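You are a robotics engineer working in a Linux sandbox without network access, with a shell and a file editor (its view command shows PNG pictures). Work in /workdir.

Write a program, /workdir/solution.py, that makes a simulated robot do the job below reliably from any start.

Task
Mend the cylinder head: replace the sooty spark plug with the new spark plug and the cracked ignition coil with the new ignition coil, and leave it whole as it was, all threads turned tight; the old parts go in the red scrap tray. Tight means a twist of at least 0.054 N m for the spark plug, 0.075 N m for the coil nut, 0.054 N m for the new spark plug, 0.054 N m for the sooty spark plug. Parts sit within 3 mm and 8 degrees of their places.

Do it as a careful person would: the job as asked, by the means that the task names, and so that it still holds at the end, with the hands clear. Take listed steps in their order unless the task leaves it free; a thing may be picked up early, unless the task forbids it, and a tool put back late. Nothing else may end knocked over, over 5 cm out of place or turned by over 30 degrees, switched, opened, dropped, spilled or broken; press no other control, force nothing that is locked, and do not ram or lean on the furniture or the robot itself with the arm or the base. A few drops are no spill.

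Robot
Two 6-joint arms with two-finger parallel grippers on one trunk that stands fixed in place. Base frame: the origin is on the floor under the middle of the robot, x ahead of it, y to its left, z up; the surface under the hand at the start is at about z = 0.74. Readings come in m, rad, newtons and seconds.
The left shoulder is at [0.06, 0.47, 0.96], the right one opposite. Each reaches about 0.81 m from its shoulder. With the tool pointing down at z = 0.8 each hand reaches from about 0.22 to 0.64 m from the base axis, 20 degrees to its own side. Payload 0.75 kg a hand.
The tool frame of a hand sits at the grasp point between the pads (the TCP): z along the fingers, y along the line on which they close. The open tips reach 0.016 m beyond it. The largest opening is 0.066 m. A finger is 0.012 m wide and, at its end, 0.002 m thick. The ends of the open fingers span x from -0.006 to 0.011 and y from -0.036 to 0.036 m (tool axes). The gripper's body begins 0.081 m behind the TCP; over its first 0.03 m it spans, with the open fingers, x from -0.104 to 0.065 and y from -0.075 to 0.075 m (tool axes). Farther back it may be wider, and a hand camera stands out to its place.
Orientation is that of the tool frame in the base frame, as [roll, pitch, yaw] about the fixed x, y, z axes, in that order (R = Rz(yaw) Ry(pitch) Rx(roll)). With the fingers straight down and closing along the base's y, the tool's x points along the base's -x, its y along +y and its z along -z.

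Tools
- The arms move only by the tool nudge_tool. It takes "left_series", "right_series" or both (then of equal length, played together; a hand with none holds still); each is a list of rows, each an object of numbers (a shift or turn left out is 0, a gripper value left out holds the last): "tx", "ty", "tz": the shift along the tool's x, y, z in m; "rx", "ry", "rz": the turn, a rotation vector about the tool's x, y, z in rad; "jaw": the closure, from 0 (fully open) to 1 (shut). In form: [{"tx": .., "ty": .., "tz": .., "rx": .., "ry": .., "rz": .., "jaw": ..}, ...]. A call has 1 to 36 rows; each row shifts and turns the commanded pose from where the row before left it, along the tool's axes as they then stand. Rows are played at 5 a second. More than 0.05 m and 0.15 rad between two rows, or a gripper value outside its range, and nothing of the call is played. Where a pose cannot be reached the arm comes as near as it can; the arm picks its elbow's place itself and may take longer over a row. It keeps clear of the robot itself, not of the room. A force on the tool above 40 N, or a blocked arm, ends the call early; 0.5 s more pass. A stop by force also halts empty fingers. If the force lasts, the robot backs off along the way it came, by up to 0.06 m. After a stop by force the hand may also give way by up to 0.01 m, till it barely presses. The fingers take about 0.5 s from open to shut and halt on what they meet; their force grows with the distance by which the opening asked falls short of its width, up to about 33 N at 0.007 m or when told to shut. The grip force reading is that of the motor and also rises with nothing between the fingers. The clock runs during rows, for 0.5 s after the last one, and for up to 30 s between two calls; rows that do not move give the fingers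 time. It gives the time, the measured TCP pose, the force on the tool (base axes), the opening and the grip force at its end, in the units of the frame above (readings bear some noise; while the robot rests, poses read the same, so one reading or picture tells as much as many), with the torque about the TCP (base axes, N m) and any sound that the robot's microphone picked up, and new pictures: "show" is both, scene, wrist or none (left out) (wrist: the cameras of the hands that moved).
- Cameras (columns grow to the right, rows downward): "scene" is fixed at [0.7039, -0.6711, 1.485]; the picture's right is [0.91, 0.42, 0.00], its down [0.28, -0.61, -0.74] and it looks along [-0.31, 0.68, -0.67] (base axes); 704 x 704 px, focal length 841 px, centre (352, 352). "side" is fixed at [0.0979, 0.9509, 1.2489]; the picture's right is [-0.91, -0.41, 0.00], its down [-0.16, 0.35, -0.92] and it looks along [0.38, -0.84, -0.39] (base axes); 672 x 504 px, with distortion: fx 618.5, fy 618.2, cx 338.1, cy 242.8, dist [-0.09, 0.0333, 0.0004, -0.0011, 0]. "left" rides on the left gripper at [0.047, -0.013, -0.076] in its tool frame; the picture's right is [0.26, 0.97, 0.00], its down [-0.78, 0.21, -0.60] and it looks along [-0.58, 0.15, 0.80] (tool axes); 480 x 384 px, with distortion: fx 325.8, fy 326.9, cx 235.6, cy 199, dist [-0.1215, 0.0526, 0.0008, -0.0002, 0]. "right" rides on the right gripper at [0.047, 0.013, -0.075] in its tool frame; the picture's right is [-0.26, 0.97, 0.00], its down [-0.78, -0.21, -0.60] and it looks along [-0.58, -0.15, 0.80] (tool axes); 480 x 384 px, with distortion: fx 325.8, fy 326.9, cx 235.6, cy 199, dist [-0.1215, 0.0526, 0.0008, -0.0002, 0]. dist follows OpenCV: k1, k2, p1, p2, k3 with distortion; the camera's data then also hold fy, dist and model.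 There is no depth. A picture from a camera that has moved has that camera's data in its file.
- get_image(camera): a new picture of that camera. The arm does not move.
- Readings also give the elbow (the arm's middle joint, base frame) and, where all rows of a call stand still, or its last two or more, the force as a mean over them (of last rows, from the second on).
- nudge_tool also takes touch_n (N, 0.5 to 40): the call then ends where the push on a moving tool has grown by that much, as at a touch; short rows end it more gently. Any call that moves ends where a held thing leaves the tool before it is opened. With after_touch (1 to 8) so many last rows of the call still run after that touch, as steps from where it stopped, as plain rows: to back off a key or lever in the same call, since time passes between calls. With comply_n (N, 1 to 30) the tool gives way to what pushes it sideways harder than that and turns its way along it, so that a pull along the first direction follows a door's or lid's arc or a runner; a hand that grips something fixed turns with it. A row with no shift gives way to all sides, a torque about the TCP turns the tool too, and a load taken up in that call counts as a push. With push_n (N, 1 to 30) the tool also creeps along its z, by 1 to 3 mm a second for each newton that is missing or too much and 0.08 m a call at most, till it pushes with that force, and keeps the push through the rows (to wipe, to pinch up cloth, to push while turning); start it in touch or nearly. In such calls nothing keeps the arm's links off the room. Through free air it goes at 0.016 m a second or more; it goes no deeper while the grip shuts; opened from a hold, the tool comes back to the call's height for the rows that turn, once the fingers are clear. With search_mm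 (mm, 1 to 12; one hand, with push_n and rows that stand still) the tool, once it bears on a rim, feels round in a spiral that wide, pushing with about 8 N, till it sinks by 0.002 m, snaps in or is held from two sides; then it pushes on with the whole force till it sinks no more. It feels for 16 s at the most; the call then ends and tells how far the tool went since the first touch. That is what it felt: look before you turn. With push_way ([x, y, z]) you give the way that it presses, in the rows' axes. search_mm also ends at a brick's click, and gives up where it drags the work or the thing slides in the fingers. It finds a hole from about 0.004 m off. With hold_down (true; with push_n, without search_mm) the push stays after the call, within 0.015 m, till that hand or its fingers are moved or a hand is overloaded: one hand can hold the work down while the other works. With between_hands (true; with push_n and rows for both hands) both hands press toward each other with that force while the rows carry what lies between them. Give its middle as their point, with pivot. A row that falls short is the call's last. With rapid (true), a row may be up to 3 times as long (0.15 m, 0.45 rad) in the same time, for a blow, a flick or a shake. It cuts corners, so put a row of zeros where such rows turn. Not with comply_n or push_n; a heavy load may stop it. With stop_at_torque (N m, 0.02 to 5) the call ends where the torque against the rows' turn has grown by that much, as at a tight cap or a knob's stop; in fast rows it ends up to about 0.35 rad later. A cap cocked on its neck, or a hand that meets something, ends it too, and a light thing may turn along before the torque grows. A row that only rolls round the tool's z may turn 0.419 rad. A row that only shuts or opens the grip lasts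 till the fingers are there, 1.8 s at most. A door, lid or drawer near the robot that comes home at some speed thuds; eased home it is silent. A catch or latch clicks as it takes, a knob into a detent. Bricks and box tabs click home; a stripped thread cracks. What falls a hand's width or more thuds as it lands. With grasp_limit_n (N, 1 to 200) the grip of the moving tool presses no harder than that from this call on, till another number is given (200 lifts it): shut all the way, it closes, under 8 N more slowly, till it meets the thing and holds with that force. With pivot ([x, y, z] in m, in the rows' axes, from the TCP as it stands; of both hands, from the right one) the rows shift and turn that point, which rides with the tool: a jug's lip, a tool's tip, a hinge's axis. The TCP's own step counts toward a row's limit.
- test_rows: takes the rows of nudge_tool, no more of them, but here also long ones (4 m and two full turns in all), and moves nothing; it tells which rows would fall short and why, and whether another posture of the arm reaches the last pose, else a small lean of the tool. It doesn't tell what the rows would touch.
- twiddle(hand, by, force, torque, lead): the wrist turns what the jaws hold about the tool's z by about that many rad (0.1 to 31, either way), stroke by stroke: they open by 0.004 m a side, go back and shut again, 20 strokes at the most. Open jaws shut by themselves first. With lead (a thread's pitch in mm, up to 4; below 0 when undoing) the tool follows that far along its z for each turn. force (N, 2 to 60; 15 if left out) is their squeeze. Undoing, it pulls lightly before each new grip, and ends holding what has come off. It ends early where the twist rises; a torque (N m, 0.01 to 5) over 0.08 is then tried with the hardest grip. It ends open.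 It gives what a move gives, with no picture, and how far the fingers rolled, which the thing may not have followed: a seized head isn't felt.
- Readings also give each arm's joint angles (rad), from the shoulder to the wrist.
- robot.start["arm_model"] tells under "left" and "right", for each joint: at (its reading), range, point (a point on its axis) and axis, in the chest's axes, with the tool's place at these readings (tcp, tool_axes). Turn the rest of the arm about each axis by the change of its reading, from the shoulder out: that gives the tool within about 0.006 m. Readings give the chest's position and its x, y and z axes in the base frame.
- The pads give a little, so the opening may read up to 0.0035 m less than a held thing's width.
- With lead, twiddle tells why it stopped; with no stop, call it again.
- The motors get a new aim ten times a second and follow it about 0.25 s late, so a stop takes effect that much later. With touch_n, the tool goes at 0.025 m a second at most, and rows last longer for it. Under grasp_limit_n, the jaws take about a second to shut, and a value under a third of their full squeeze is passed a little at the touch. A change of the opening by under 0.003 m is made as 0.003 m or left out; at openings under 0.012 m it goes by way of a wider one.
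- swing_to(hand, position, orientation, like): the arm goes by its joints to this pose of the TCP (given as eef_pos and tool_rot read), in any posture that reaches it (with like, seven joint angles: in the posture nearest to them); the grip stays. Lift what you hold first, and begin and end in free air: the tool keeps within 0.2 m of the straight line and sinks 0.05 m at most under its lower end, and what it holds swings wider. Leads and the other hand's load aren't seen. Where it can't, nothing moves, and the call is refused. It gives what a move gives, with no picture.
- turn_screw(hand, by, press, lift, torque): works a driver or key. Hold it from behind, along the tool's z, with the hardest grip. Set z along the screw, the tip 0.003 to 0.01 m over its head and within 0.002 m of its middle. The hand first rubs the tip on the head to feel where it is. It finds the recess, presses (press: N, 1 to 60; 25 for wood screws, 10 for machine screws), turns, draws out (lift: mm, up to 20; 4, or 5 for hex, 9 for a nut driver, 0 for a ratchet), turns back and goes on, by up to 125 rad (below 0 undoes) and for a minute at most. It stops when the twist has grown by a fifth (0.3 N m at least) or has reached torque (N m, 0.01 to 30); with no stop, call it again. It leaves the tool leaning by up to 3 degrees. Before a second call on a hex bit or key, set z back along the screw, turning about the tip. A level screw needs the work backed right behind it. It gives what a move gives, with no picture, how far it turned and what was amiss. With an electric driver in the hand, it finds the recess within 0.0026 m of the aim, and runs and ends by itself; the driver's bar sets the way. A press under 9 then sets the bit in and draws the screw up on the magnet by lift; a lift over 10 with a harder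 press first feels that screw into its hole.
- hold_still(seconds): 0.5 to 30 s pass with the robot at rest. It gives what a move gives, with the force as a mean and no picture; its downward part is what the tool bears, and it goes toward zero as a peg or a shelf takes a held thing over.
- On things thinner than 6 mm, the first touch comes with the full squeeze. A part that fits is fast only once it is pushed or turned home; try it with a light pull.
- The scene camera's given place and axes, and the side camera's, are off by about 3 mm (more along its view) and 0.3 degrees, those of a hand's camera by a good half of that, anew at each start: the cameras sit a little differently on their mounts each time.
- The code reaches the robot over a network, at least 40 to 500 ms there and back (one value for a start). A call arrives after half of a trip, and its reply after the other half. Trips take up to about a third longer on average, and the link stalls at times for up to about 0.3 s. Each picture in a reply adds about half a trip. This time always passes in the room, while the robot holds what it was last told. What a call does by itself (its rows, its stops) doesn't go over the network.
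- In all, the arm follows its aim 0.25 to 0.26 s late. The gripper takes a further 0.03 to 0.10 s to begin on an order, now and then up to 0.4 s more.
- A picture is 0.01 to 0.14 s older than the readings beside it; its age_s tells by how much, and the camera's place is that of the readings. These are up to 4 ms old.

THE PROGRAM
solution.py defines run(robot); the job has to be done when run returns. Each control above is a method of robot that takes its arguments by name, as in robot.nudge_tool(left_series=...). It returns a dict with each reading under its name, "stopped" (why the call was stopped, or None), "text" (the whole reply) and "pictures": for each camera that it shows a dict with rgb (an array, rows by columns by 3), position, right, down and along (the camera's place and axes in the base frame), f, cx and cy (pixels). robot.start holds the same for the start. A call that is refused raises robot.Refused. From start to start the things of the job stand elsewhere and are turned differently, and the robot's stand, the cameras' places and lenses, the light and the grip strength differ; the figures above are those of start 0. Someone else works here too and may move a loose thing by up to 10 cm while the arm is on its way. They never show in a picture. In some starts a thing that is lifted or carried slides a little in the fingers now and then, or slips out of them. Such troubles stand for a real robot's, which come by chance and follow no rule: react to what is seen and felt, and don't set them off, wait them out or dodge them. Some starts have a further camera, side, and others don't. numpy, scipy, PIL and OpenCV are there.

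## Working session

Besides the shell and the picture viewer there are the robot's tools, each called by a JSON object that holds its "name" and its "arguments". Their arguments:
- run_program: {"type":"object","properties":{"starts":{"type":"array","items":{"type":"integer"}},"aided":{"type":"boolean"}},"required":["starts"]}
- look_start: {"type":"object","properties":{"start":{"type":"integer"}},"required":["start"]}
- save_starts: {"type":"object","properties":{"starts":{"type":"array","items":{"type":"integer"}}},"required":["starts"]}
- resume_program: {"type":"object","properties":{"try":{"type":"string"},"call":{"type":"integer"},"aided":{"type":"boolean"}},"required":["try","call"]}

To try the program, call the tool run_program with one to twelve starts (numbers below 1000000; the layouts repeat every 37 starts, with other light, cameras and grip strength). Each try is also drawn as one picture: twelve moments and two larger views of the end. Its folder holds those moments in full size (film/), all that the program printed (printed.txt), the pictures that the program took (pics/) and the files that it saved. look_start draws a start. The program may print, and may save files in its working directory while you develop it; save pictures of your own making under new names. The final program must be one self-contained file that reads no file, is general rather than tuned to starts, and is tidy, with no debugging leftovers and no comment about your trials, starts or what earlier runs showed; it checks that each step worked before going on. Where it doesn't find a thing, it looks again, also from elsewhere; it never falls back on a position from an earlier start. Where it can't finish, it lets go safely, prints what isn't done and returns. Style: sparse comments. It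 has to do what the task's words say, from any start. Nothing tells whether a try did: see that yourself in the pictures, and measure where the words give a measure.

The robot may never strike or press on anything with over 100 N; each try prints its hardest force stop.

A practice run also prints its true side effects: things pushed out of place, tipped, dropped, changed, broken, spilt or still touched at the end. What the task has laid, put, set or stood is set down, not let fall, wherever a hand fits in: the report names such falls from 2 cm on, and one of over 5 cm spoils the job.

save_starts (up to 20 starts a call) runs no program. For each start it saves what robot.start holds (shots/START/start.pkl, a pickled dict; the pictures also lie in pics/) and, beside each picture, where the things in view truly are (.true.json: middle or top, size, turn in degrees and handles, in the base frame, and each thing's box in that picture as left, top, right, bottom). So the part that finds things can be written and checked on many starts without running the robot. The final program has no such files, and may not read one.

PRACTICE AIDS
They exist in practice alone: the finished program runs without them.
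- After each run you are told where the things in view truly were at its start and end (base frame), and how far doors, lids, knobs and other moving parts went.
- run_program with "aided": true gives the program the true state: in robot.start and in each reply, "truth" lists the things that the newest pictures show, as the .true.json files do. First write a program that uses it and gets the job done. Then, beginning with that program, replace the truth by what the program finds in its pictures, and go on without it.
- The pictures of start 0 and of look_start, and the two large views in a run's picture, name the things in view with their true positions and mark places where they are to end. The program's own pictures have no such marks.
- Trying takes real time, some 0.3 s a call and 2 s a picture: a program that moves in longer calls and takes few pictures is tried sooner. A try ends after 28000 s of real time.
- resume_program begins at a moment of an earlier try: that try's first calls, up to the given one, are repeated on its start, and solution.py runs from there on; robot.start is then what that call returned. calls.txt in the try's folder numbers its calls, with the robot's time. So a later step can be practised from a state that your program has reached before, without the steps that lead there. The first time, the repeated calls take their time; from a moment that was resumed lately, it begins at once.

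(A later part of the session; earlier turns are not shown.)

```bash
cd /workdir && cat src/a_vision.py src/b_models.py
```

```text
import collections
import itertools

import cv2
import numpy as np
from scipy.linalg import block_diag
from scipy.spatial import ConvexHull
from scipy.spatial.transform import Rotation

MM = 1e-3
DEG = np.pi / 180
X, Y, Z = np.eye(3)
BENCH = (150, 152, 155)


def frame(at=(0, 0, 0), turn=(0, 0, 0)):
    T = np.eye(4)
    T[:3, :3] = Rotation.from_rotvec(turn).as_matrix() if np.ndim(turn) == 1 else turn
    T[:3, 3] = at
    return T


def inv(T):
    return frame(-T[:3, :3].T @ T[:3, 3], T[:3, :3].T)


def apply(T, points):
    return np.asarray(points) @ T[:3, :3].T + T[:3, 3]


def rotvec(T):
    return Rotation.from_matrix(T[:3, :3]).as_rotvec()


def twist(T):
    return np.r_[T[:3, 3], rotvec(T)]


def length(v):
    return np.linalg.norm(v, axis=-1)


def unit(v):
    return v / (length(v)[..., None] + 1e-12)


class Shape:
    """A rigid thing made of convex solids, each given as (points in mm, colour, weight of its edges)."""

    def __init__(self, solids):
        self.points = np.vstack([s[0] for s in solids]) * MM
        self.colour = np.array([s[1] for s in solids], float)
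        self.weight = np.array([s[2] for s in solids], float)
        self.planes, centres, radii, ends, faces, owner = [], [], [], [], [], []
        first = 0
        for index, solid in enumerate(solids):
            points = np.asarray(solid[0]) * MM
            hull = ConvexHull(points)
            eq = hull.equations
            self.planes.append(np.unique(eq.round(6), axis=0))
            centres.append((points.min(0) + points.max(0)) / 2)
            radii.append(length(points - centres[-1]).max())
            for k in range(3):
                other = hull.neighbors[:, k]
                keep = (other > np.arange(len(eq))) & ((eq[:, :3] * eq[other, :3]).sum(1) < 0.99999)
                ends.append(np.delete(hull.simplices, k, 1)[keep] + first)
                faces.append(np.stack([eq[keep], eq[other[keep]]], 1))
                owner.append(np.full(keep.sum(), index))
            first += len(points)
        self.centres, self.radii = np.array(centres), np.array(radii)
        self.middle = (self.points.min(0) + self.points.max(0)) / 2
        self.ends, self.faces, self.owner = np.vstack(ends), np.vstack(faces), np.concatenate(owner)

    def cast(self, eye, rays):
        """Distance, solid and face normal where each ray first meets the shape."""
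        depth = np.full(len(rays), np.inf)
        solid = np.full(len(rays), -1)
        normal = np.zeros((len(rays), 3))
        offset = self.centres - eye
        near = (offset ** 2).sum(1) - (rays @ offset.T) ** 2 < self.radii ** 2
        for index in np.flatnonzero(near.any(0)):
            rows = np.flatnonzero(near[:, index])
            planes = self.planes[index]
            slope = rays[rows] @ planes[:, :3].T
            t = -(planes[:, :3] @ eye + planes[:, 3]) / np.where(np.abs(slope) < 1e-12, 1e-12, slope)
            entries = np.where(slope <= -1e-12, t, -np.inf)
            enter, leave = entries.max(1), np.where(slope > -1e-12, t, np.inf).min(1)
            hit = (enter < leave) & (enter > 0) & (enter < depth[rows])
            depth[rows[hit]], solid[rows[hit]] = enter[hit], index
            normal[rows[hit]] = planes[entries[hit].argmax(1), :3]
        return depth, solid, normal

    def distance(self, points):
        """About how far points lie from the shape, below zero inside it."""
        return np.min([(points @ planes[:, :3].T + planes[:, 3]).max(1) for planes in self.planes], axis=0)


class View:
    """A picture with its lens. Poses given to it are in the camera's frame."""

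    def __init__(self, picture):
        self.rgb = picture["rgb"]
        self.smooth = cv2.GaussianBlur(self.rgb.astype(np.float32), (0, 0), 0.7)
        self.focal = np.array([picture["f"], picture.get("fy", picture["f"])], float)
        self.centre = np.array([picture["cx"], picture["cy"]], float)
        self.dist = np.array(picture.get("dist", np.zeros(5)), float)
        self.size = np.array(self.rgb.shape[1::-1])
        axes = np.array([picture["right"], picture["down"], picture["along"]]).T
        self.pose = frame(picture["position"], Rotation.from_matrix(axes).as_matrix())
        self.up = self.pose[2, :3]
        self.gradient = None

    def distort(self, xy):
        k1, k2, p1, p2, k3 = self.dist
        x, y = xy[..., 0], xy[..., 1]
        r = x * x + y * y
        gain = 1 + r * (k1 + r * (k2 + r * k3))
        return np.stack([x * gain + 2 * p1 * x * y + p2 * (r + 2 * x * x),
                         y * gain + p1 * (r + 2 * y * y) + 2 * p2 * x * y], -1)

    def pixel(self, points):
        xy = np.clip(points[..., :2] / np.maximum(points[..., 2:], 1e-3), -3, 3)
        return self.distort(xy) * self.focal + self.centre

    def ray(self, pixels):
        goal = (np.asarray(pixels) - self.centre) / self.focal
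        xy = goal
        for _ in range(6):
            xy = xy + goal - self.distort(xy)
        return unit(np.concatenate([xy, np.ones_like(xy[..., :1])], -1))

    def inside(self, pixels, margin=0):
        return ((pixels >= margin) & (pixels <= self.size - 1 - margin)).all(-1)

    def sample(self, pixels):
        grid = pixels.astype(np.float32)
        return cv2.remap(self.smooth, grid[..., 0], grid[..., 1], cv2.INTER_LINEAR, borderMode=cv2.BORDER_REPLICATE)

    def render(self, things, pixels):
        """Distance, thing, solid and rough colour that the models give at these pixels."""
        rays = self.ray(pixels)
        depth = np.full(len(rays), np.inf)
        thing, solid = np.full((2, len(rays)), -1)
        colour = np.tile(np.array(BENCH, float), (len(rays), 1))
        for index, (shape, pose) in enumerate(things):
            d, s, normal = shape.cast(inv(pose)[:3, 3], rays @ pose[:3, :3])
            hit = d < depth
            depth[hit], thing[hit], solid[hit] = d[hit], index, s[hit]
            light = 0.65 + 0.35 * np.clip(normal[hit] @ pose[:3, :3].T @ self.up, -0.3, 1)
            colour[hit] = shape.colour[s[hit]] * light[:, None]
        return depth, thing, solid, colour


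class Outline:
    """Points on the edges of a shape that should show in a view, with the change of colour across each."""

    def __init__(self, view, shape, pose, others=(), spacing=3.0):
        self.view, self.shape = view, shape
        eye = inv(pose)[:3, 3]
        front = shape.faces[..., :3] @ eye + shape.faces[..., 3] > 0
        sharp = (shape.faces[:, 0, :3] * shape.faces[:, 1, :3]).sum(1) < 0.4
        edge = np.flatnonzero(((front[:, 0] != front[:, 1]) | (front.all(1) & sharp)) & (shape.weight[shape.owner] > 0))
        a, b = shape.points[shape.ends[edge]].transpose(1, 0, 2)
        span = np.r_[0, np.cumsum(length(unit(a - eye) - unit(b - eye)) * view.focal[0] + 1e-9)]
        marks = np.arange(spacing / 2, span[-1], spacing)
        k = np.searchsorted(span, marks) - 1
        self.edge, self.share = edge[k], (marks - span[k]) / (span[k + 1] - span[k])
        self.tangent = unit(b - a)[k]
        self.point = a[k] + self.share[:, None] * (b - a)[k]
        self.keep((apply(pose, self.point)[:, 2] > 0.02) & view.inside(self.project(pose)[0], 3))
        pixel, normal = self.project(pose)
        things = [(shape, pose), *others]
        sides = [view.render(things, pixel + side * normal) for side in (-1.5, 1.5)]
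        owner = shape.owner[self.edge]
        distance = length(self.point - eye)
        own = [(s[1] == 0) & (s[2] == owner) for s in sides]
        clear = [o | (s[0] > distance - 0.004) for o, s in zip(own, sides)]
        self.change = (sides[1][3] - sides[0][3]) / (sides[1][3] + sides[0][3] + 40).mean(1)[:, None]
        seen = (own[0] | own[1]) & clear[0] & clear[1] & (length(self.change) > 0.1)
        for side in (-5, 5):
            seen &= view.render(others, pixel + side * normal)[0] > distance - 0.01
        self.change = self.change[seen]
        self.keep(seen)
        self.weight = shape.weight[shape.owner[self.edge]]

    def keep(self, mask):
        self.edge, self.share, self.point, self.tangent = (
            v[mask] for v in (self.edge, self.share, self.point, self.tangent))

    def project(self, pose):
        pixel = self.view.pixel(apply(pose, self.point))
        along = unit(self.view.pixel(apply(pose, self.point + 1e-4 * self.tangent)) - pixel)
        return pixel, along[:, ::-1] * [1, -1]

    def response(self, pixel, normal, offsets):
        """How well the picture shows the expected edge at each offset along the normal, from -1 to 1."""
        at = pixel[:, None] + offsets[None, :, None] * normal[:, None]
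        along = 0.8 * normal[:, None, ::-1] * [1, -1]
        low, high = (self.view.sample(at + s * normal[:, None] + along) + self.view.sample(at + s * normal[:, None] - along)
                     for s in (-0.75, 0.75))
        step = ((high - low) * unit(self.change)[:, None]).sum(2)
        level = (high + low).mean((1, 2)) + 80
        return step / level[:, None] / np.sqrt(length(self.change))[:, None]

    def match(self, pose, reach):
        """Offsets to the nearest clear edge, how clear it is, and the offsets' derivatives by a twist of the pose."""
        pixel, normal = self.project(pose)
        offsets = np.arange(-reach - 0.5, reach + 0.75, 0.5)
        r = self.response(pixel, normal, offsets)
        peak = (r[:, 1:-1] >= r[:, :-2]) & (r[:, 1:-1] > r[:, 2:])
        liking = np.where(peak, np.tanh(r[:, 1:-1] / 0.2) / (1 + (offsets[1:-1] / (0.7 * reach)) ** 2), 0)
        rows, k = np.arange(len(r)), liking.argmax(1) + 1
        before, top, after = r[rows, k - 1], r[rows, k], r[rows, k + 1]
        offset = offsets[k] + 0.25 * np.clip((before - after) / np.minimum(before - 2 * top + after, -1e-9), -1, 1)
        strength = np.clip((top - 0.02) / 0.08, 0, 1) * (liking.max(1) > 0)
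        moves = np.concatenate([np.broadcast_to(np.eye(3), (len(r), 3, 3)), np.cross(np.eye(3), self.point[:, None])], 1)
        shifted = self.view.pixel(apply(pose, self.point[:, None] + 1e-6 * moves))
        slope = ((shifted - pixel[:, None]) * normal[:, None]).sum(2) / 1e-6
        return offset, strength, slope

    def best_shift(self, pose, reach):
        """The pose, swung about the camera to where the outline meets the picture's edges best, and its score."""
        view = self.view
        if view.gradient is None:
            soft = cv2.GaussianBlur(view.smooth, (0, 0), 1.0)
            both = np.stack([cv2.Sobel(soft, cv2.CV_32F, *d) for d in ((1, 0), (0, 1))], -1)
            view.gradient = both.reshape(*soft.shape[:2], 6) / (0.6 * soft.mean(2) + 24)[..., None]
        gradient = np.pad(view.gradient, ((reach, reach), (reach, reach), (0, 0)))
        pixel, normal = self.project(pose)
        wanted = (unit(self.change)[:, :, None] * normal[:, None]).reshape(-1, 6).astype(np.float32)
        span = 2 * reach + 1
        score = sum(weight * np.tanh(gradient[y:y + span:2, x:x + span:2] @ want)
                    for (x, y), want, weight in zip(pixel.round().astype(int), wanted, self.weight))
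        shift = np.array(np.unravel_index(score.argmax(), score.shape)[::-1]) * 2 - reach
        a, b = view.ray(np.array([pixel.mean(0), pixel.mean(0) + shift]))
        return frame(turn=np.cross(a, b)) @ pose, score.max() / self.weight.sum()


class Fit:
    """The pose of a shape in a view, from a prior pose and the covariance of a twist about it."""

    def __init__(self, view, shape, prior, cov, others=(), search=0, reach=5, start=None):
        pose = prior if start is None else start
        self.pose, self.cov, self.quality, self.count = pose, cov, 0.0, 0
        info = np.linalg.inv(cov)
        outline = Outline(view, shape, pose, others)
        if search and len(outline.point) >= 12:
            pose = outline.best_shift(pose, search)[0]
        for turn, width in enumerate(np.geomspace(reach, 1.5, 9).round(1).clip(1.5).tolist() + [1.5] * 3):
            if turn in (3, 7) or (search and turn == 0):
                outline = Outline(view, shape, pose, others)
            if len(outline.point) < 12:
                return
            offset, strength, slope = outline.match(pose, round(2 * width) / 2)
            weight = strength * outline.weight / (1 + (offset / (0.35 * width)) ** 2) / (0.5 * width) ** 2
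            hessian = slope.T @ (slope * weight[:, None]) + info
            step = np.linalg.solve(hessian, slope.T @ (weight * offset) - info @ twist(inv(prior) @ pose))
            pose = pose @ frame(step[:3], step[3:])
        self.pose, self.cov, self.count, self.outline = pose, np.linalg.inv(hessian), len(offset), outline
        self.quality = np.average((strength > 0.3) & (np.abs(offset) < 0.9), weights=outline.weight)


def spread(shift, turn):
    """Covariance of a twist from its deviations in mm and degrees."""
    return np.diag(np.r_[np.broadcast_to(shift, 3) * MM, np.broadcast_to(turn, 3) * DEG] ** 2)


def hinged(pose, pivot, cov):
    """Covariance of a pose's twist from that of a pivot which carries it."""
    T = inv(pose) @ pivot
    lever = np.block([[T[:3, :3], np.cross(T[:3, 3], T[:3, :3].T).T], [np.zeros((3, 3)), T[:3, :3]]])
    return lever @ cov @ lever.T


def hues(view):
    """Hue in degrees, saturation and brightness against the bench, with the colour cast taken out."""
    rgb = view.smooth.reshape(-1, 3)
    grey = rgb[(np.ptp(rgb, axis=1) < 0.3 * rgb.max(1)) & (rgb.mean(1) > np.percentile(rgb.mean(1), 50))]
    white = np.median(grey, axis=0) if len(grey) else np.full(3, 128.0)
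    hsv = cv2.cvtColor(view.smooth / white.astype(np.float32), cv2.COLOR_RGB2HSV)
    return (hsv[..., 0] + 180) % 360 - 180, hsv[..., 1], hsv[..., 2]


def blobs(mask, least):
    """Pixel lists of a mask's patches, the largest first."""
    count, labels, stats, _ = cv2.connectedComponentsWithStats(mask.astype(np.uint8))
    order = 1 + np.argsort(-stats[1:, cv2.CC_STAT_AREA])
    return [np.argwhere(labels == k)[:, ::-1].astype(float) for k in order if stats[k, cv2.CC_STAT_AREA] >= least]


def ring(x, y, z, radius, sides=20, phase=0):
    angle = phase * DEG + np.arange(sides) * 2 * np.pi / sides
    return np.c_[x + radius * np.cos(angle), y + radius * np.sin(angle), np.full(sides, z)]


def lathe(x, y, profile, sides=20, phase=0):
    return np.vstack([ring(x, y, z, radius, sides, phase) for z, radius in profile])


def rod(x, y, z0, z1, radius, sides=20, phase=0):
    return lathe(x, y, [(z0, radius), (z1, radius)], sides, phase)


def box(x0, x1, y0, y1, z0, z1):
    return np.array(list(itertools.product((x0, x1), (y0, y1), (z0, z1))), float)


def slab(x0, x1, y0, y1, z0, z1, radius, fillet=0):
    """A box with round upright corners and a fillet round its top."""
    levels = [(z0, 0), (z1 - fillet, 0)]
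    if fillet:
        levels += [(z1 - 0.5 * fillet, 0.134 * fillet), (z1 - 0.134 * fillet, 0.5 * fillet), (z1, 0.98 * fillet)]
    corners = [(x1 - radius, y1 - radius), (x0 + radius, y1 - radius), (x0 + radius, y0 + radius), (x1 - radius, y0 + radius)]
    return np.vstack([ring(x, y, z, radius - inset, 12, 90 * k)[:4] for z, inset in levels for k, (x, y) in enumerate(corners)])


def placed(solids, pose):
    return [(apply(pose, points * MM) / MM, colour, weight) for points, colour, weight in solids]


# The work frame has its origin on the bench under the faulty plug, x towards the valve cover and y along the head.
ALLOY, BRASS, BLACK, BROWN = (175, 175, 172), (190, 165, 80), (45, 45, 48), (160, 90, 55)
EAR_ANGLE = np.arctan2(-22, -31)
EAR = np.array([38, 0, -23]) * MM
PLUG_SEAT = frame((0, 0, 58 * MM))
COIL_SEAT = frame((0, 0, 164 * MM), EAR_ANGLE * Z)
NUT_SEAT = COIL_SEAT @ frame(EAR)
STUD_TOP = 148 * MM
PLUG_IN_BLOCK = frame((0, 36.3 * MM, 5 * MM))
COIL_IN_BLOCK = frame((0, -28 * MM, 72 * MM), EAR_ANGLE * Z)
BLOCK_HALF, TRAY_HALF = np.array([30, 65]) * MM, np.array([75, 100]) * MM
TRAY_FLOOR, TRAY_RIM = 4 * MM, 30 * MM
LEVELS = np.array([0, 3.5, 28, 68.2, 72.7, 113.5]) * MM
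FINGERTIP = 15.6 * MM


def coil_solids(new=True, bare=False):
    """Origin in the middle of the top, the ear along x."""
    colour = BLACK if new else BROWN
    solids = [(slab(-17.7, 17.7, -15.1, 15.1, -27.3, 0, 3, 3), colour, 1),
              (np.vstack([rod(38, 0, -27, -23, 10), box(16, 17, -10, 10, -27, -23)]), colour, 1),
              (slab(-31.2, -16, -9.6, 9.6, -18, -7.6, 1.5), (85, 88, 97), 1),
              (lathe(0, 0, [(-66.3, 11.2), (-27, 10)]), (35, 35, 38) if new else (75, 58, 46), 1)]
    return solids + [(rod(38, 0, -24, -22.8, 7.1), (170, 170, 175), 1)] * bare


def nut_solids(sides=6):
    """Origin in the middle of the flange's underside. More sides stand for a nut whose turn is not known."""
    return [(lathe(0, 0, [(0, 8.5), (1.4, 8.5), (2.8, 6.4)]), BRASS, 1),
            (rod(0, 0, 2, 10.4, 7.1 if sides == 6 else 6.7, sides), BRASS, 1 if sides == 6 else 0.3),
            (rod(0, 0, 5, 10.5, 4.7), (95, 80, 35), 1)]


def plug_solids(new=True):
    """Origin at the tip."""
    tip, steel, china = ((130,) * 3, (140,) * 3, (225, 225, 220)) if new else ((30, 28, 26), (115, 70, 35), (195, 175, 140))
    pieces = [(0, 3, 2, tip, 0), (2.5, 12, 5.6, tip, 0.4), (12, 22.5, 7.2, steel, 0.4), (22, 30.5, 7.6, steel, 0.2), (30, 32.3, 6.2, steel, 0.4),
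              (63, 69, 2.9, china if new else steel, 0), (69, 70.8, 3, (60, 60, 60), 0), (70, 71.6, 2.15, steel, 2)]
    insulator = (lathe(0, 0, [(32, 5.3), (49, 5.3), (63.3, 4.75)], 16), china, 1)
    return [insulator] + [(rod(0, 0, z0, z1, radius, 16), colour, weight) for z0, z1, radius, colour, weight in pieces]


def head_solids():
    """The head with the two sound cylinders fitted and the faulty one bare."""
    solids = [(slab(-48.6, 95, -52.7, 216.7, 46, 68.2, 7.8), ALLOY, 0.5),
              (slab(-46, 92, -50, 214, 5, 60, 4), ALLOY, 0),
              (box(-51.2, 96.8, -59.5, 223.5, 0, 9.2), ALLOY, 0.3),
              (slab(28.7, 91, -52.1, 216.1, 68, 72.7, 2.2), BLACK, 1),
              (slab(39, 85.4, -43.4, 207.4, 72, 113.5, 7.8, 7.8), BLACK, 0.7),
              (rod(63.6, 180.9, 113, 120.2, 20.1), (235, 150, 20), 0.3),
              (rod(0, 0, 66, 70, 6.2), (25, 25, 25), 0)]
    for y in (-23.2, 187.2):
        solids += [(box(x, x + 30, y - 17.9, y + 17.9, 0, 3.5), (55, 85, 140), 1) for x in (-80.1, 94)]
        solids += [(rod(-67.8, y, 3, 8.3, 5.3), (190, 190, 200), 0.2)]
    for y in (-41, 41, 123, 205):
        solids += [(rod(4.5, y, 68, 74.1, 7.6, 6, 28), (105, 107, 120), 0.4), (rod(33.8, y, 72, 77.6, 4.2, 6), (130, 115, 55), 0.7)]
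    for y in (0, 82, 164):
        shift = frame((0, y * MM, 0))
        px, py, _ = apply(shift, NUT_SEAT[:3, 3]) / MM
        solids += [(lathe(px, py, [(68.2, 12), (74.3, 7.7)]), (160, 160, 157), 1),
                   (lathe(px, py, [(68, 7.7), (137, 8)]), ALLOY, 1),
                   (rod(px, py, 137, STUD_TOP / MM, 3, 12), (170, 172, 180), 0),
                   (slab(-13.8, 13.8, -19.2, 19.2, 0, 1, 10.4)[:, ::-1] + (-48.8, y, 33.2), (35, 35, 35), 0.7)]
        if y:
            solids += placed(coil_solids(), shift @ COIL_SEAT) + placed(nut_solids(20), shift @ NUT_SEAT)
            solids += [(rod(0, y, 68, 100, 7.4), (150, 150, 155), 0)]
    return solids


def block_solids():
    return [(slab(-30.2, 30.2, -65.4, 65.4, 0, 28, 4.3, 0.8), (200, 155, 95), 1),
            (rod(0, 36.3, 20, 28.1, 9), (70, 45, 20), 0.5), (rod(0, -28, 20, 28.1, 12.6), (70, 45, 20), 0.3)]


def tray_solids():
    boxes = [(-72, 72, -97, 97, 0, 4), (-75, 75, -100, -95, 0, 30), (-75, 75, 95, 100, 0, 30), (-75, -70, -100, 100, 0, 30), (70, 75, -100, 100, 0, 30)]
    return [(box(*sides), (200, 75, 75), 1) for sides in boxes]


def stand_solids():
    """What the robot stands on, in the base frame."""
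    return [(box(-300, 175, -800, 800, 600, 835), BLACK, 0)]


def finger_solids(gap):
    """Both fingers in the tool frame."""
    tip = np.array([(8.9, -0.1, 15.6), (-1.4, -0.1, 15.6), (8.4, 2.2, 15.6), (-1.4, 2.2, 15.6)])
    root = np.array([(24.6, 5.5, -40), (-21.4, 5.5, -40), (19.5, 26.4, -40), (-21.4, 26.4, -40)])
    parts = [(np.vstack([tip, root]), 1), (np.vstack([root, 1.25 * root - 0.25 * tip]), 0),
             (rod(16.6, -53.2, 7.3, 25.1, 12.4)[:, [0, 2, 1]], 0.3), (box(-25, 22, 7.3, 25.1, -85, -54), 0)]
    return [((points + (0, gap / MM / 2, 0)) * (1, side, 1), (25, 25, 25), weight) for side in (-1, 1) for points, weight in parts]


def hand_points(gap):
    """Points on the fingers, the camera, the gripper's body and the wrist, in the tool frame."""
    blades = [solid[0] for solid in finger_solids(gap)[::4]]
    fingers = [points[:4] + share * (points[4:] - points[:4]) for points in blades for share in np.linspace(0, 1.3, 19)]
    body = list(itertools.product(np.linspace(-104, 65, 12), np.linspace(-75, 75, 11), [-81]))
    wrist = lathe(0, 0, [(z, 55) for z in range(-110, -260, -30)], 10)
    return np.vstack([*fingers, ring(47, 0, -68, 28, 10), body, box(-104, 65, -75, 75, -111, -96), wrist]) * MM
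```

```bash
cd /workdir && cat src/c_arm.py
```

```text
class Trouble(Exception):
    """A step that could not be done."""


def downward(at, yaw=0.0, lean=(0, 0, 0)):
    """Tool pose with the fingers down and the hand camera towards the robot at yaw 0, then leant by a rotation vector."""
    return frame(at, (frame(turn=lean) @ frame(turn=yaw * Z))[:3, :3] @ np.diag([-1.0, 1, -1]))


def between(a, b, share):
    step = frame(turn=share * rotvec(inv(a) @ b))
    return frame(a[:3, 3] + share * (b[:3, 3] - a[:3, 3]), (a @ step)[:3, :3])


def raised(pose, height):
    return frame(height * Z) @ pose


def backed(pose, distance):
    return pose @ frame(-distance * Z)


def tilt(pose):
    return np.arccos(np.clip(pose[2, 2], -1, 1))


def outside(points, low, high):
    """Distance of points from a box, below zero inside it."""
    beyond = np.maximum(np.array(low) - points, points - np.array(high))
    return length(beyond.clip(0)) + beyond.max(-1).clip(max=0)


def heading(pose):
    return np.arctan2(pose[1, 0], pose[0, 0])


class Arm:
    """One arm. Its poses are true ones in the work frame, from the readings and what its camera has shown."""

    STRAY = spread(0.4, 0.12)
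    OPEN = 0.066
    USUAL = np.array([0.9, 0.2, 1.35, 0, 1.6, 0])
    STIFFNESS = np.array([60, 165, 125, 20, 55, 10])
    SCATTER = np.array([1, 3, 3, 1.5, 2, 1.5]) * 1e-3

    def __init__(self, robot, side):
        self.robot, self.side = robot, side
        start = robot.start
        model = start["arm_model"][side]
        self.joints = [k for k, (low, high) in enumerate(model["range"]) if high > low]
        chest = frame(start["chest position"], np.transpose(start["chest axes"]))
        self.zero, self.limits = (np.array(model[key])[self.joints] for key in ("at", "range"))
        self.pivots = apply(chest, model["point"])[self.joints]
        self.axes = unit(np.array(model["axis"])[self.joints] @ chest[:3, :3].T)
        self.home = chest @ frame(model["tcp"], Rotation.from_matrix(np.transpose(model["tool_axes"])).as_matrix())
        self.held = self.other = None
        self.read(start)
        # Friction leaves each joint in a band about its command: the band's middle, and its width against the usual one.
        self.aim, self.band = self.q, np.tile([0.0, 1.0], (6, 1))
        self.band_cov = np.array([np.diag([2 * scatter, 0.3]) ** 2 for scatter in self.SCATTER])
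        self.base = np.eye(4)
        self.nominal_mount = inv(self.reading) @ View(start["pictures"][side]).pose
        # Errors of the joints' zeros, the base in the work frame, the camera's mount and the pose of the moment.
        self.errors = np.zeros(24)
        self.cov = block_diag(np.diag(np.array([25, 8, 8, 50, 25, 45]) ** 2 * 1e-6),
                              spread((20, 20, 5), (0.3, 0.3, 4)), spread(2, 0.25), self.STRAY)

    def forward(self, q):
        pose, axes, pivots = np.eye(4), [], []
        for turn, axis, pivot in zip(Rotation.from_rotvec(self.axes * (q - self.zero)[:, None]).as_matrix(), self.axes, self.pivots):
            axes.append(pose[:3, :3] @ axis)
            pivots.append(apply(pose, pivot))
            pose = pose @ frame(pivot - turn @ pivot, turn)
        pose = pose @ self.home
        return pose, np.vstack([np.cross(axes, pose[:3, 3] - pivots).T, np.transpose(axes)])

    def inverse(self, goal, q):
        scale = np.array([1, 1, 1, 0.2, 0.2, 0.2])
        for _ in range(60):
            pose, jacobian = self.forward(q)
            miss = scale * np.r_[goal[:3, 3] - pose[:3, 3], rotvec(goal @ inv(pose))]
            if length(miss) < 2e-6:
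                return q
            jacobian = jacobian * scale[:, None]
            step = np.linalg.solve(jacobian.T @ jacobian + 1e-5 * np.eye(6), jacobian.T @ miss)
            q = np.clip(q + step * min(1, 0.3 / np.abs(step).max()), *self.limits.T)
        return None

    def read(self, reply):
        self.reply = reply
        self.reading = frame(reply[self.side + "_eef_pos"], Rotation.from_euler("xyz", reply[self.side + "_tool_rot"]).as_matrix())
        q = np.array(reply[self.side + "_joint angles"])[self.joints]
        exact = self.inverse(self.reading, q)
        self.q = q if exact is None else exact
        self.gap = reply[self.side + "_finger_gap"]
        self.force = np.array(reply.get(self.side + "_mean force", reply[self.side + "_wrist_force"]))

    def pose_at(self, q, errors):
        return frame(errors[6:9], errors[9:12]) @ self.base @ self.forward(q + errors[:6])[0] @ frame(errors[18:21], errors[21:])

    def mount_at(self, errors):
        return frame(errors[12:15], errors[15:18]) @ self.nominal_mount

    @property
    def pose(self):
        return self.pose_at(self.q, self.errors)

    @property
    def camera(self):
        return self.pose @ self.mount_at(self.errors)

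    def solve(self, goal, q=None):
        """Joint readings that put the tool at a pose, or None where it is out of easy reach."""
        e = self.errors
        q = self.inverse(inv(frame(e[6:9], e[9:12]) @ self.base) @ goal @ inv(frame(e[18:21], e[21:])), (self.q if q is None else q) + e[:6])
        if q is None:
            return None
        q = q - e[:6]
        room = np.array([0.05, 0.05, 0.2, 0.05, 0.05, 0.05])
        return q if ((q > self.limits[:, 0] + room) & (q < self.limits[:, 1] - room)).all() else None

    def posture(self, goal):
        """The arm's usual joint angles for a pose, or None where there are none or the wrist would be nearly straight."""
        q = self.solve(goal, self.USUAL)
        return q if q is not None and q[4] > 0.4 and abs(q[3]) < 1.7 and abs(q[5]) < 2.8 else None

    def learn(self, pose_of, view, shape, others=(), least=0.45, **options):
        """Fit a shape whose pose in the camera's frame depends on the errors, and refine them by it."""
        prior = pose_of(self.errors)
        slope = np.array([twist(inv(prior) @ pose_of(self.errors + 1e-6 * e)) for e in np.eye(24)]).T / 1e-6
        cov = slope @ self.cov @ slope.T + spread(0.05, 0.02)
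        fit = Fit(view, shape, prior, cov, others, **options)
        if fit.quality >= least:
            gain = self.cov @ slope.T @ np.linalg.inv(cov)
            for _ in range(3):
                self.errors = self.errors + gain @ twist(inv(pose_of(self.errors)) @ fit.pose)
            self.cov = self.cov - gain @ (cov - fit.cov) @ gain.T
        return fit

    def send(self, rows, aim, **options):
        """Play rows that take the joints' commands to these angles. False if stopped early."""
        before = self.pose
        try:
            reply = self.robot.nudge_tool(**{self.side + "_series": rows}, **options)
        except self.robot.Refused as refusal:
            raise Trouble("a move was refused: %s" % refusal)
        self.read(reply)
        self.other.read(reply)
        free = not reply["stopped"] and "out of reach" not in reply["text"]
        self.aim = aim if free else self.q
        moved = twist(inv(before) @ self.pose)
        way = length(moved[:3]) + 0.1 * length(moved[3:5]) + 0.02 * abs(moved[5])
        self.band_cov[:, 0, 0] += self.SCATTER ** 2 * (min(0.05 + way / 0.1, 2) + 2 * (not free))
        fade = np.r_[np.ones(18), np.full(6, 0.97 * np.exp(-way / 0.06))]
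        self.errors = self.errors * fade
        self.cov = self.cov * np.outer(fade, fade)
        self.cov[18:, 18:] += (1 - fade[-1] ** 2) * self.STRAY
        for arm in (self, self.other):
            if arm.held and arm.gap < 0.002:
                raise Trouble("the %s slipped out of the fingers" % arm.give_up("lost").name)
        return free

    def play(self, q):
        """By how much friction usually keeps each joint behind its command. It grows with the load."""
        lever = np.abs(self.forward(q)[1][2]).clip(0.1)
        return np.array([1.5, 32 * lever[1], 28 * lever[2], 2.5, 4.3, 3]) * 1e-3

    def lead(self, q, way):
        return self.band[:, 0] + way * self.band[:, 1] * self.play(q)

    def opening(self, gap):
        return {"jaw": float(np.clip(1 - gap / self.OPEN, 0, 1))}

    @staticmethod
    def roll(angle, pace=0.415):
        marks = np.r_[np.arange(0, abs(angle), pace), abs(angle)]
        return [{"rz": float(step)} for step in np.sign(angle) * np.diff(marks)]

    def spin(self, rows, **options):
        """Rows that only roll the hand and work the jaws. False if stopped early."""
        return self.send(rows, self.aim + sum(row.get("rz", 0) for row in rows) * np.eye(6)[5], **options)

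    def jaw(self, gap, **options):
        self.spin([self.opening(gap)], **options)

    def path(self, goals, pace, swing=False):
        """Joint angles for each row through these poses, on straight lines or by the joints, slowing at both ends."""
        path, pose = [self.q], self.pose
        for goal in goals:
            change = twist(inv(pose) @ goal)
            first, last = path[-1], self.posture(goal) if swing else path[-1]
            if last is None:
                return None
            count = max(length(change[:3]) / pace, length(change[3:5]) / 0.09, abs(change[5]) / 0.1, np.abs(last - first).max() / 0.08)
            for share in np.linspace(0, 1, int(count) + 2)[1:]:
                share -= 0.04 * np.sin(2 * np.pi * share)
                path.append(first + share * (last - first) if swing else self.solve(between(pose, goal, share), path[-1]))
                if path[-1] is None or np.abs(path[-1] - path[-2]).max() > 0.4:
                    return None
            pose = goal
        return path

    def command(self, aims, gap=None, **options):
        poses = [self.forward(q)[0] for q in [self.aim, *aims]]
        steps = [twist(inv(a) @ b) for a, b in zip(poses, poses[1:])]
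        rows = [{key: float(v) for key, v in zip(("tx", "ty", "tz", "rx", "ry", "rz"), step) if abs(v) > 1e-9} for step in steps]
        if gap is not None:
            rows[0].update(self.opening(gap))
        rapid = any(length(step[:3]) > 0.049 or length(step[3:]) > 0.149 for step in steps)
        return self.send(rows, aims[-1], rapid=bool(rapid), **options)

    def follow(self, path, feel=False, **options):
        """Go through these joint angles, leading each joint by its play. In free air it ends with the commands centred."""
        way, aims = np.zeros(6), []
        for a, b in zip(path, path[1:]):
            way = np.clip(way + (b - a) / 0.001, -1, 1)
            aims.append(b + self.lead(b, way))
        if feel:
            return self.command(aims + [aims[-1]] * 3, **options)
        if not self.command(aims + [aims[-1]] * 2 + [path[-1] + self.lead(path[-1], 0)], **options):
            return False
        for k in np.flatnonzero(np.abs(way) == 1) if length(self.force) < 7 else ():
            slope = np.array([1, way[k] * self.play(self.q)[k]])
            variance = slope @ self.band_cov[k] @ slope + self.SCATTER[k] ** 2
            gain = self.band_cov[k] @ slope / variance
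            self.band[k] += gain * np.clip(path[-1][k] - self.q[k], -3 * variance ** 0.5, 3 * variance ** 0.5)
            self.band_cov[k] -= np.outer(gain, gain) * variance
        return True

    def move(self, *goals, pace=0.03, swing=False, show="none", **options):
        """Go through these poses. False if stopped early."""
        path = self.path(goals, pace, swing)
        if path is None:
            raise Trouble("a pose is out of reach")
        while len(path) > 34:
            if not self.follow(path[:25], **options):
                return False
            path = [self.q] + path[25:]
        return self.follow(path, show=show, **options)

    def miss(self, goal):
        return np.r_[goal[:3, 3] - self.pose[:3, 3], rotvec(goal @ inv(self.pose))]

    def trim(self, goal, across=0.7, along=1.3, ahead=0.0):
        """Bring a point ahead of the TCP within so many mm of its goal, sparing the joints with much play."""
        limits = np.array([across * MM, across * MM, along * MM, 1.4 * DEG, 1.4 * DEG, DEG])
        wanted = goal @ frame(ahead * Z)

        def miss(q):
            pose = self.pose_at(q, self.errors) @ frame(ahead * Z)
            return np.r_[wanted[:3, 3] - pose[:3, 3], rotvec(wanted @ inv(pose))] / limits

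        for _ in range(6):
            now = miss(self.q)
            if np.abs(now).max() < 1:
                return
            slope = np.array([now - miss(self.q + 1e-5 * e) for e in np.eye(6)]).T / 1e-5
            for spared in ([1, 2], [1], [2], []):
                joints = np.delete(np.eye(6), spared, 0)
                step = np.linalg.lstsq(slope @ joints.T, now, rcond=None)[0] @ joints
                if np.abs(now - slope @ step).max() < 0.85:
                    break
            if not self.follow([self.q, self.q + step]) or length(self.force) > 9:
                return

    def lower(self, goal, early=0.0, late=0.012):
        """Feel down for a rest in short steps. Returns how far above the pose the tool bears on it, or None."""
        for height in np.arange(early - 0.004, -late - 0.001, -0.003):
            free = self.move(raised(goal, height), pace=0.004, feel=True)
            above = -self.miss(goal)[2]
            if not free or self.force[2] > 8 or (self.force[2] > 5 and above > height + 0.0015):
                return above
        return None

    def press(self, force):
        """Push straight down with about this force, on what the tool touches."""
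        torque = -force * self.forward(self.q)[1][2]
        aim = self.q + self.lead(self.q, np.clip(torque / 0.5, -1, 1)) + torque / self.STIFFNESS
        return self.command([(self.aim + aim) / 2] + [aim] * 4)

    def ease(self):
        self.command([self.q + self.lead(self.q, 0)])

    def torque(self):
        """The torque with which the hand turns its load clockwise."""
        return self.reply[self.side + "_ft_torque"][2]

    def view(self):
        if self.side not in self.reply.get("pictures", {}):
            self.reply = dict(self.reply, pictures=self.robot.get_image(camera=self.side)["pictures"])
        view = View(self.reply["pictures"][self.side])
        view.up = self.camera[2, :3]
        return view

    def fingers(self):
        return Shape(finger_solids(self.gap)), inv(self.mount_at(self.errors))

    def in_hand(self):
        things = [self.fingers()]
        if self.held:
            things.append((self.held.shape, things[0][1] @ self.held.pose))
        return things

    def on_plane(self, view, pixels, height):
        camera = self.camera
        rays = view.ray(pixels) @ camera[:3, :3].T
        return camera[:3, 3] + rays * ((height - camera[2, 3]) / np.minimum(rays[..., 2], -0.05))[..., None]

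    def in_view(self, things):
        return [(shape, inv(self.camera) @ pose) for shape, pose in things]

    def see(self, shape, pose, cov, others=(), **options):
        """Fit a thing near a pose in the work frame."""
        camera = self.camera
        fit = Fit(self.view(), shape, inv(camera) @ pose, cov, self.in_hand() + self.in_view(others), **options)
        fit.pose = camera @ fit.pose
        return fit

    def see_held(self, others=()):
        """Fit the held part, which may have slid down or swung between the pads."""
        part, (fingers, hand) = self.held, self.fingers()
        pads = frame(0.012 * Z)
        cov = hinged(part.pose, pads, spread((0.6, 0.3, 2.5), (0.3, 1, 0.5)))
        view, down, others = self.view(), -self.pose[2, :3], [(fingers, hand)] + self.in_view(others)
        slips = [frame(slide * MM * down) for slide in (0, -3, 3, 6, 9, 12, 15)]
        slips += [pads @ frame(turn=swing * DEG * Y) @ inv(pads) for swing in (5, -5, 10, -10, 17, -17)]
        before, score = part.pose, 0.45
        for handicap, slip in zip([0] + [0.06] * len(slips), slips):
            fit = Fit(view, part.shape, hand @ slip @ before, cov, others, reach=6)
            if fit.quality - handicap > score:
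                part.pose, score = inv(hand) @ fit.pose, fit.quality - handicap
            if score > 0.66:
                break

    def footprint(self, mask, dark, half, height, known=None):
        """The likeliest pose of an oblong of one colour on the bench and the share of it that shows; a known pose is favoured."""
        cell, view, camera = 0.003, self.view(), self.camera
        xs, ys = (camera[k, 3] + np.arange(-150, 151) * cell for k in (0, 1))
        cells = np.stack([*np.meshgrid(xs, ys), np.full((301, 301), height)], -1)
        points = apply(inv(camera), cells)
        pixels = np.where(points[..., 2:] > 0.7 * length(points)[..., None], view.pixel(points), -9).astype(np.float32)
        votes = cv2.remap(np.where(mask, 1, np.where(dark, 0, -1)).astype(np.float32), pixels[..., 0], pixels[..., 1], cv2.INTER_LINEAR)

        def stamp(places):
            beyond = outside(places, -half, half)
            return (np.where(beyond < 0, 1, np.where(beyond < 5 * cell, -1, 0)) * cell ** 2 / (4 * half.prod())).astype(np.float32)

        reach = int(length(half) / cell) + 6
        grid = np.stack(np.meshgrid(*[np.arange(-reach, reach + 1) * cell] * 2), -1)
        best, share = known, -1 if known is None else 1.25 * (votes * stamp(apply(inv(known), cells)[..., :2])).sum()
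        for yaw in np.arange(-90, 90, 5) * DEG:
            score = cv2.filter2D(votes, -1, stamp(grid @ frame(turn=yaw * Z)[:2, :2]), borderType=cv2.BORDER_CONSTANT)
            row, column = np.unravel_index(score.argmax(), score.shape)
            if score.max() > share:
                best, share = frame((xs[column], ys[row], 0), yaw * Z), score.max()
        return best, share

    def go(self, *goals, **options):
        if not self.move(*goals, **options):
            raise Trouble("the arm was stopped on its way: %s" % self.reply["stopped"])

    def travel(self, goal, **options):
        """Go to a pose over everything on the bench."""
        pose, body = self.pose, hand_points(self.gap)
        if self.held:
            body = np.vstack([body, apply(self.held.pose, self.held.shape.points)])
        steps = [between(pose, goal, share) for share in np.linspace(0, 1, 20)]
        swept = np.vstack([apply(step, body) - step[2, 3] * Z for step in steps])
        over_head = outside(swept[:, :2], (-0.05, -0.05), (0.095, 0.22)) < 0.05
        height = (np.where(over_head, 0.178, 0.09) - swept[:, 2]).max()
        goals = [raised(p, height - p[2, 3]) for p in (pose, goal) if p[2, 3] < height - 0.003] + [goal]
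        path = self.path(goals, 0.03)
        if path is None or path[-1][4] < 0:
            start, end = (raised(p, max(0.19 - swept[:, 2].min() - p[2, 3], 0)) for p in (pose, goal))
            self.go(start)
            self.go(end, swing=True)
            goals = [goal]
        self.go(*goals, **options)

    def grips(self, width):
        return -0.0035 < self.gap - width < 0.004

    def hold(self, part):
        self.held, part.pose, part.place = part, inv(self.pose) @ part.pose, "hand"

    def take(self, part, width):
        """Shut the fingers on a part; True where something of its width is between them."""
        self.jaw(0)
        if self.grips(width):
            self.hold(part)
        return self.held is part

    def give_up(self, place):
        part, self.held = self.held, None
        part.pose, part.place = self.pose @ part.pose, place
        return part

    def release(self, place):
        self.give_up(place)
        self.ease()
        self.jaw(self.gap + 0.016)

    def back_off(self):
        """Draw the hand back from whatever it may touch."""
        if not self.held:
            self.jaw(max(self.gap + 0.008, 0.016))
        for goal in (raised(self.pose, 0.04), backed(self.pose, 0.04))[::1 if self.held else -1]:
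            if self.path([goal], 0.01):
                return self.go(goal, pace=0.01)

    def calibrate(self):
        """Find how the camera sits on the hand from the fingers' outline at several openings."""
        good = 0
        for gap in (self.OPEN, 0.024, 0.045, self.OPEN):
            self.jaw(gap, show="wrist")
            fit = self.learn(lambda e: inv(self.mount_at(e)), self.view(), self.fingers()[0], least=0.7, reach=5 if good else 20)
            good += fit.quality >= 0.7
        return good >= 2
```

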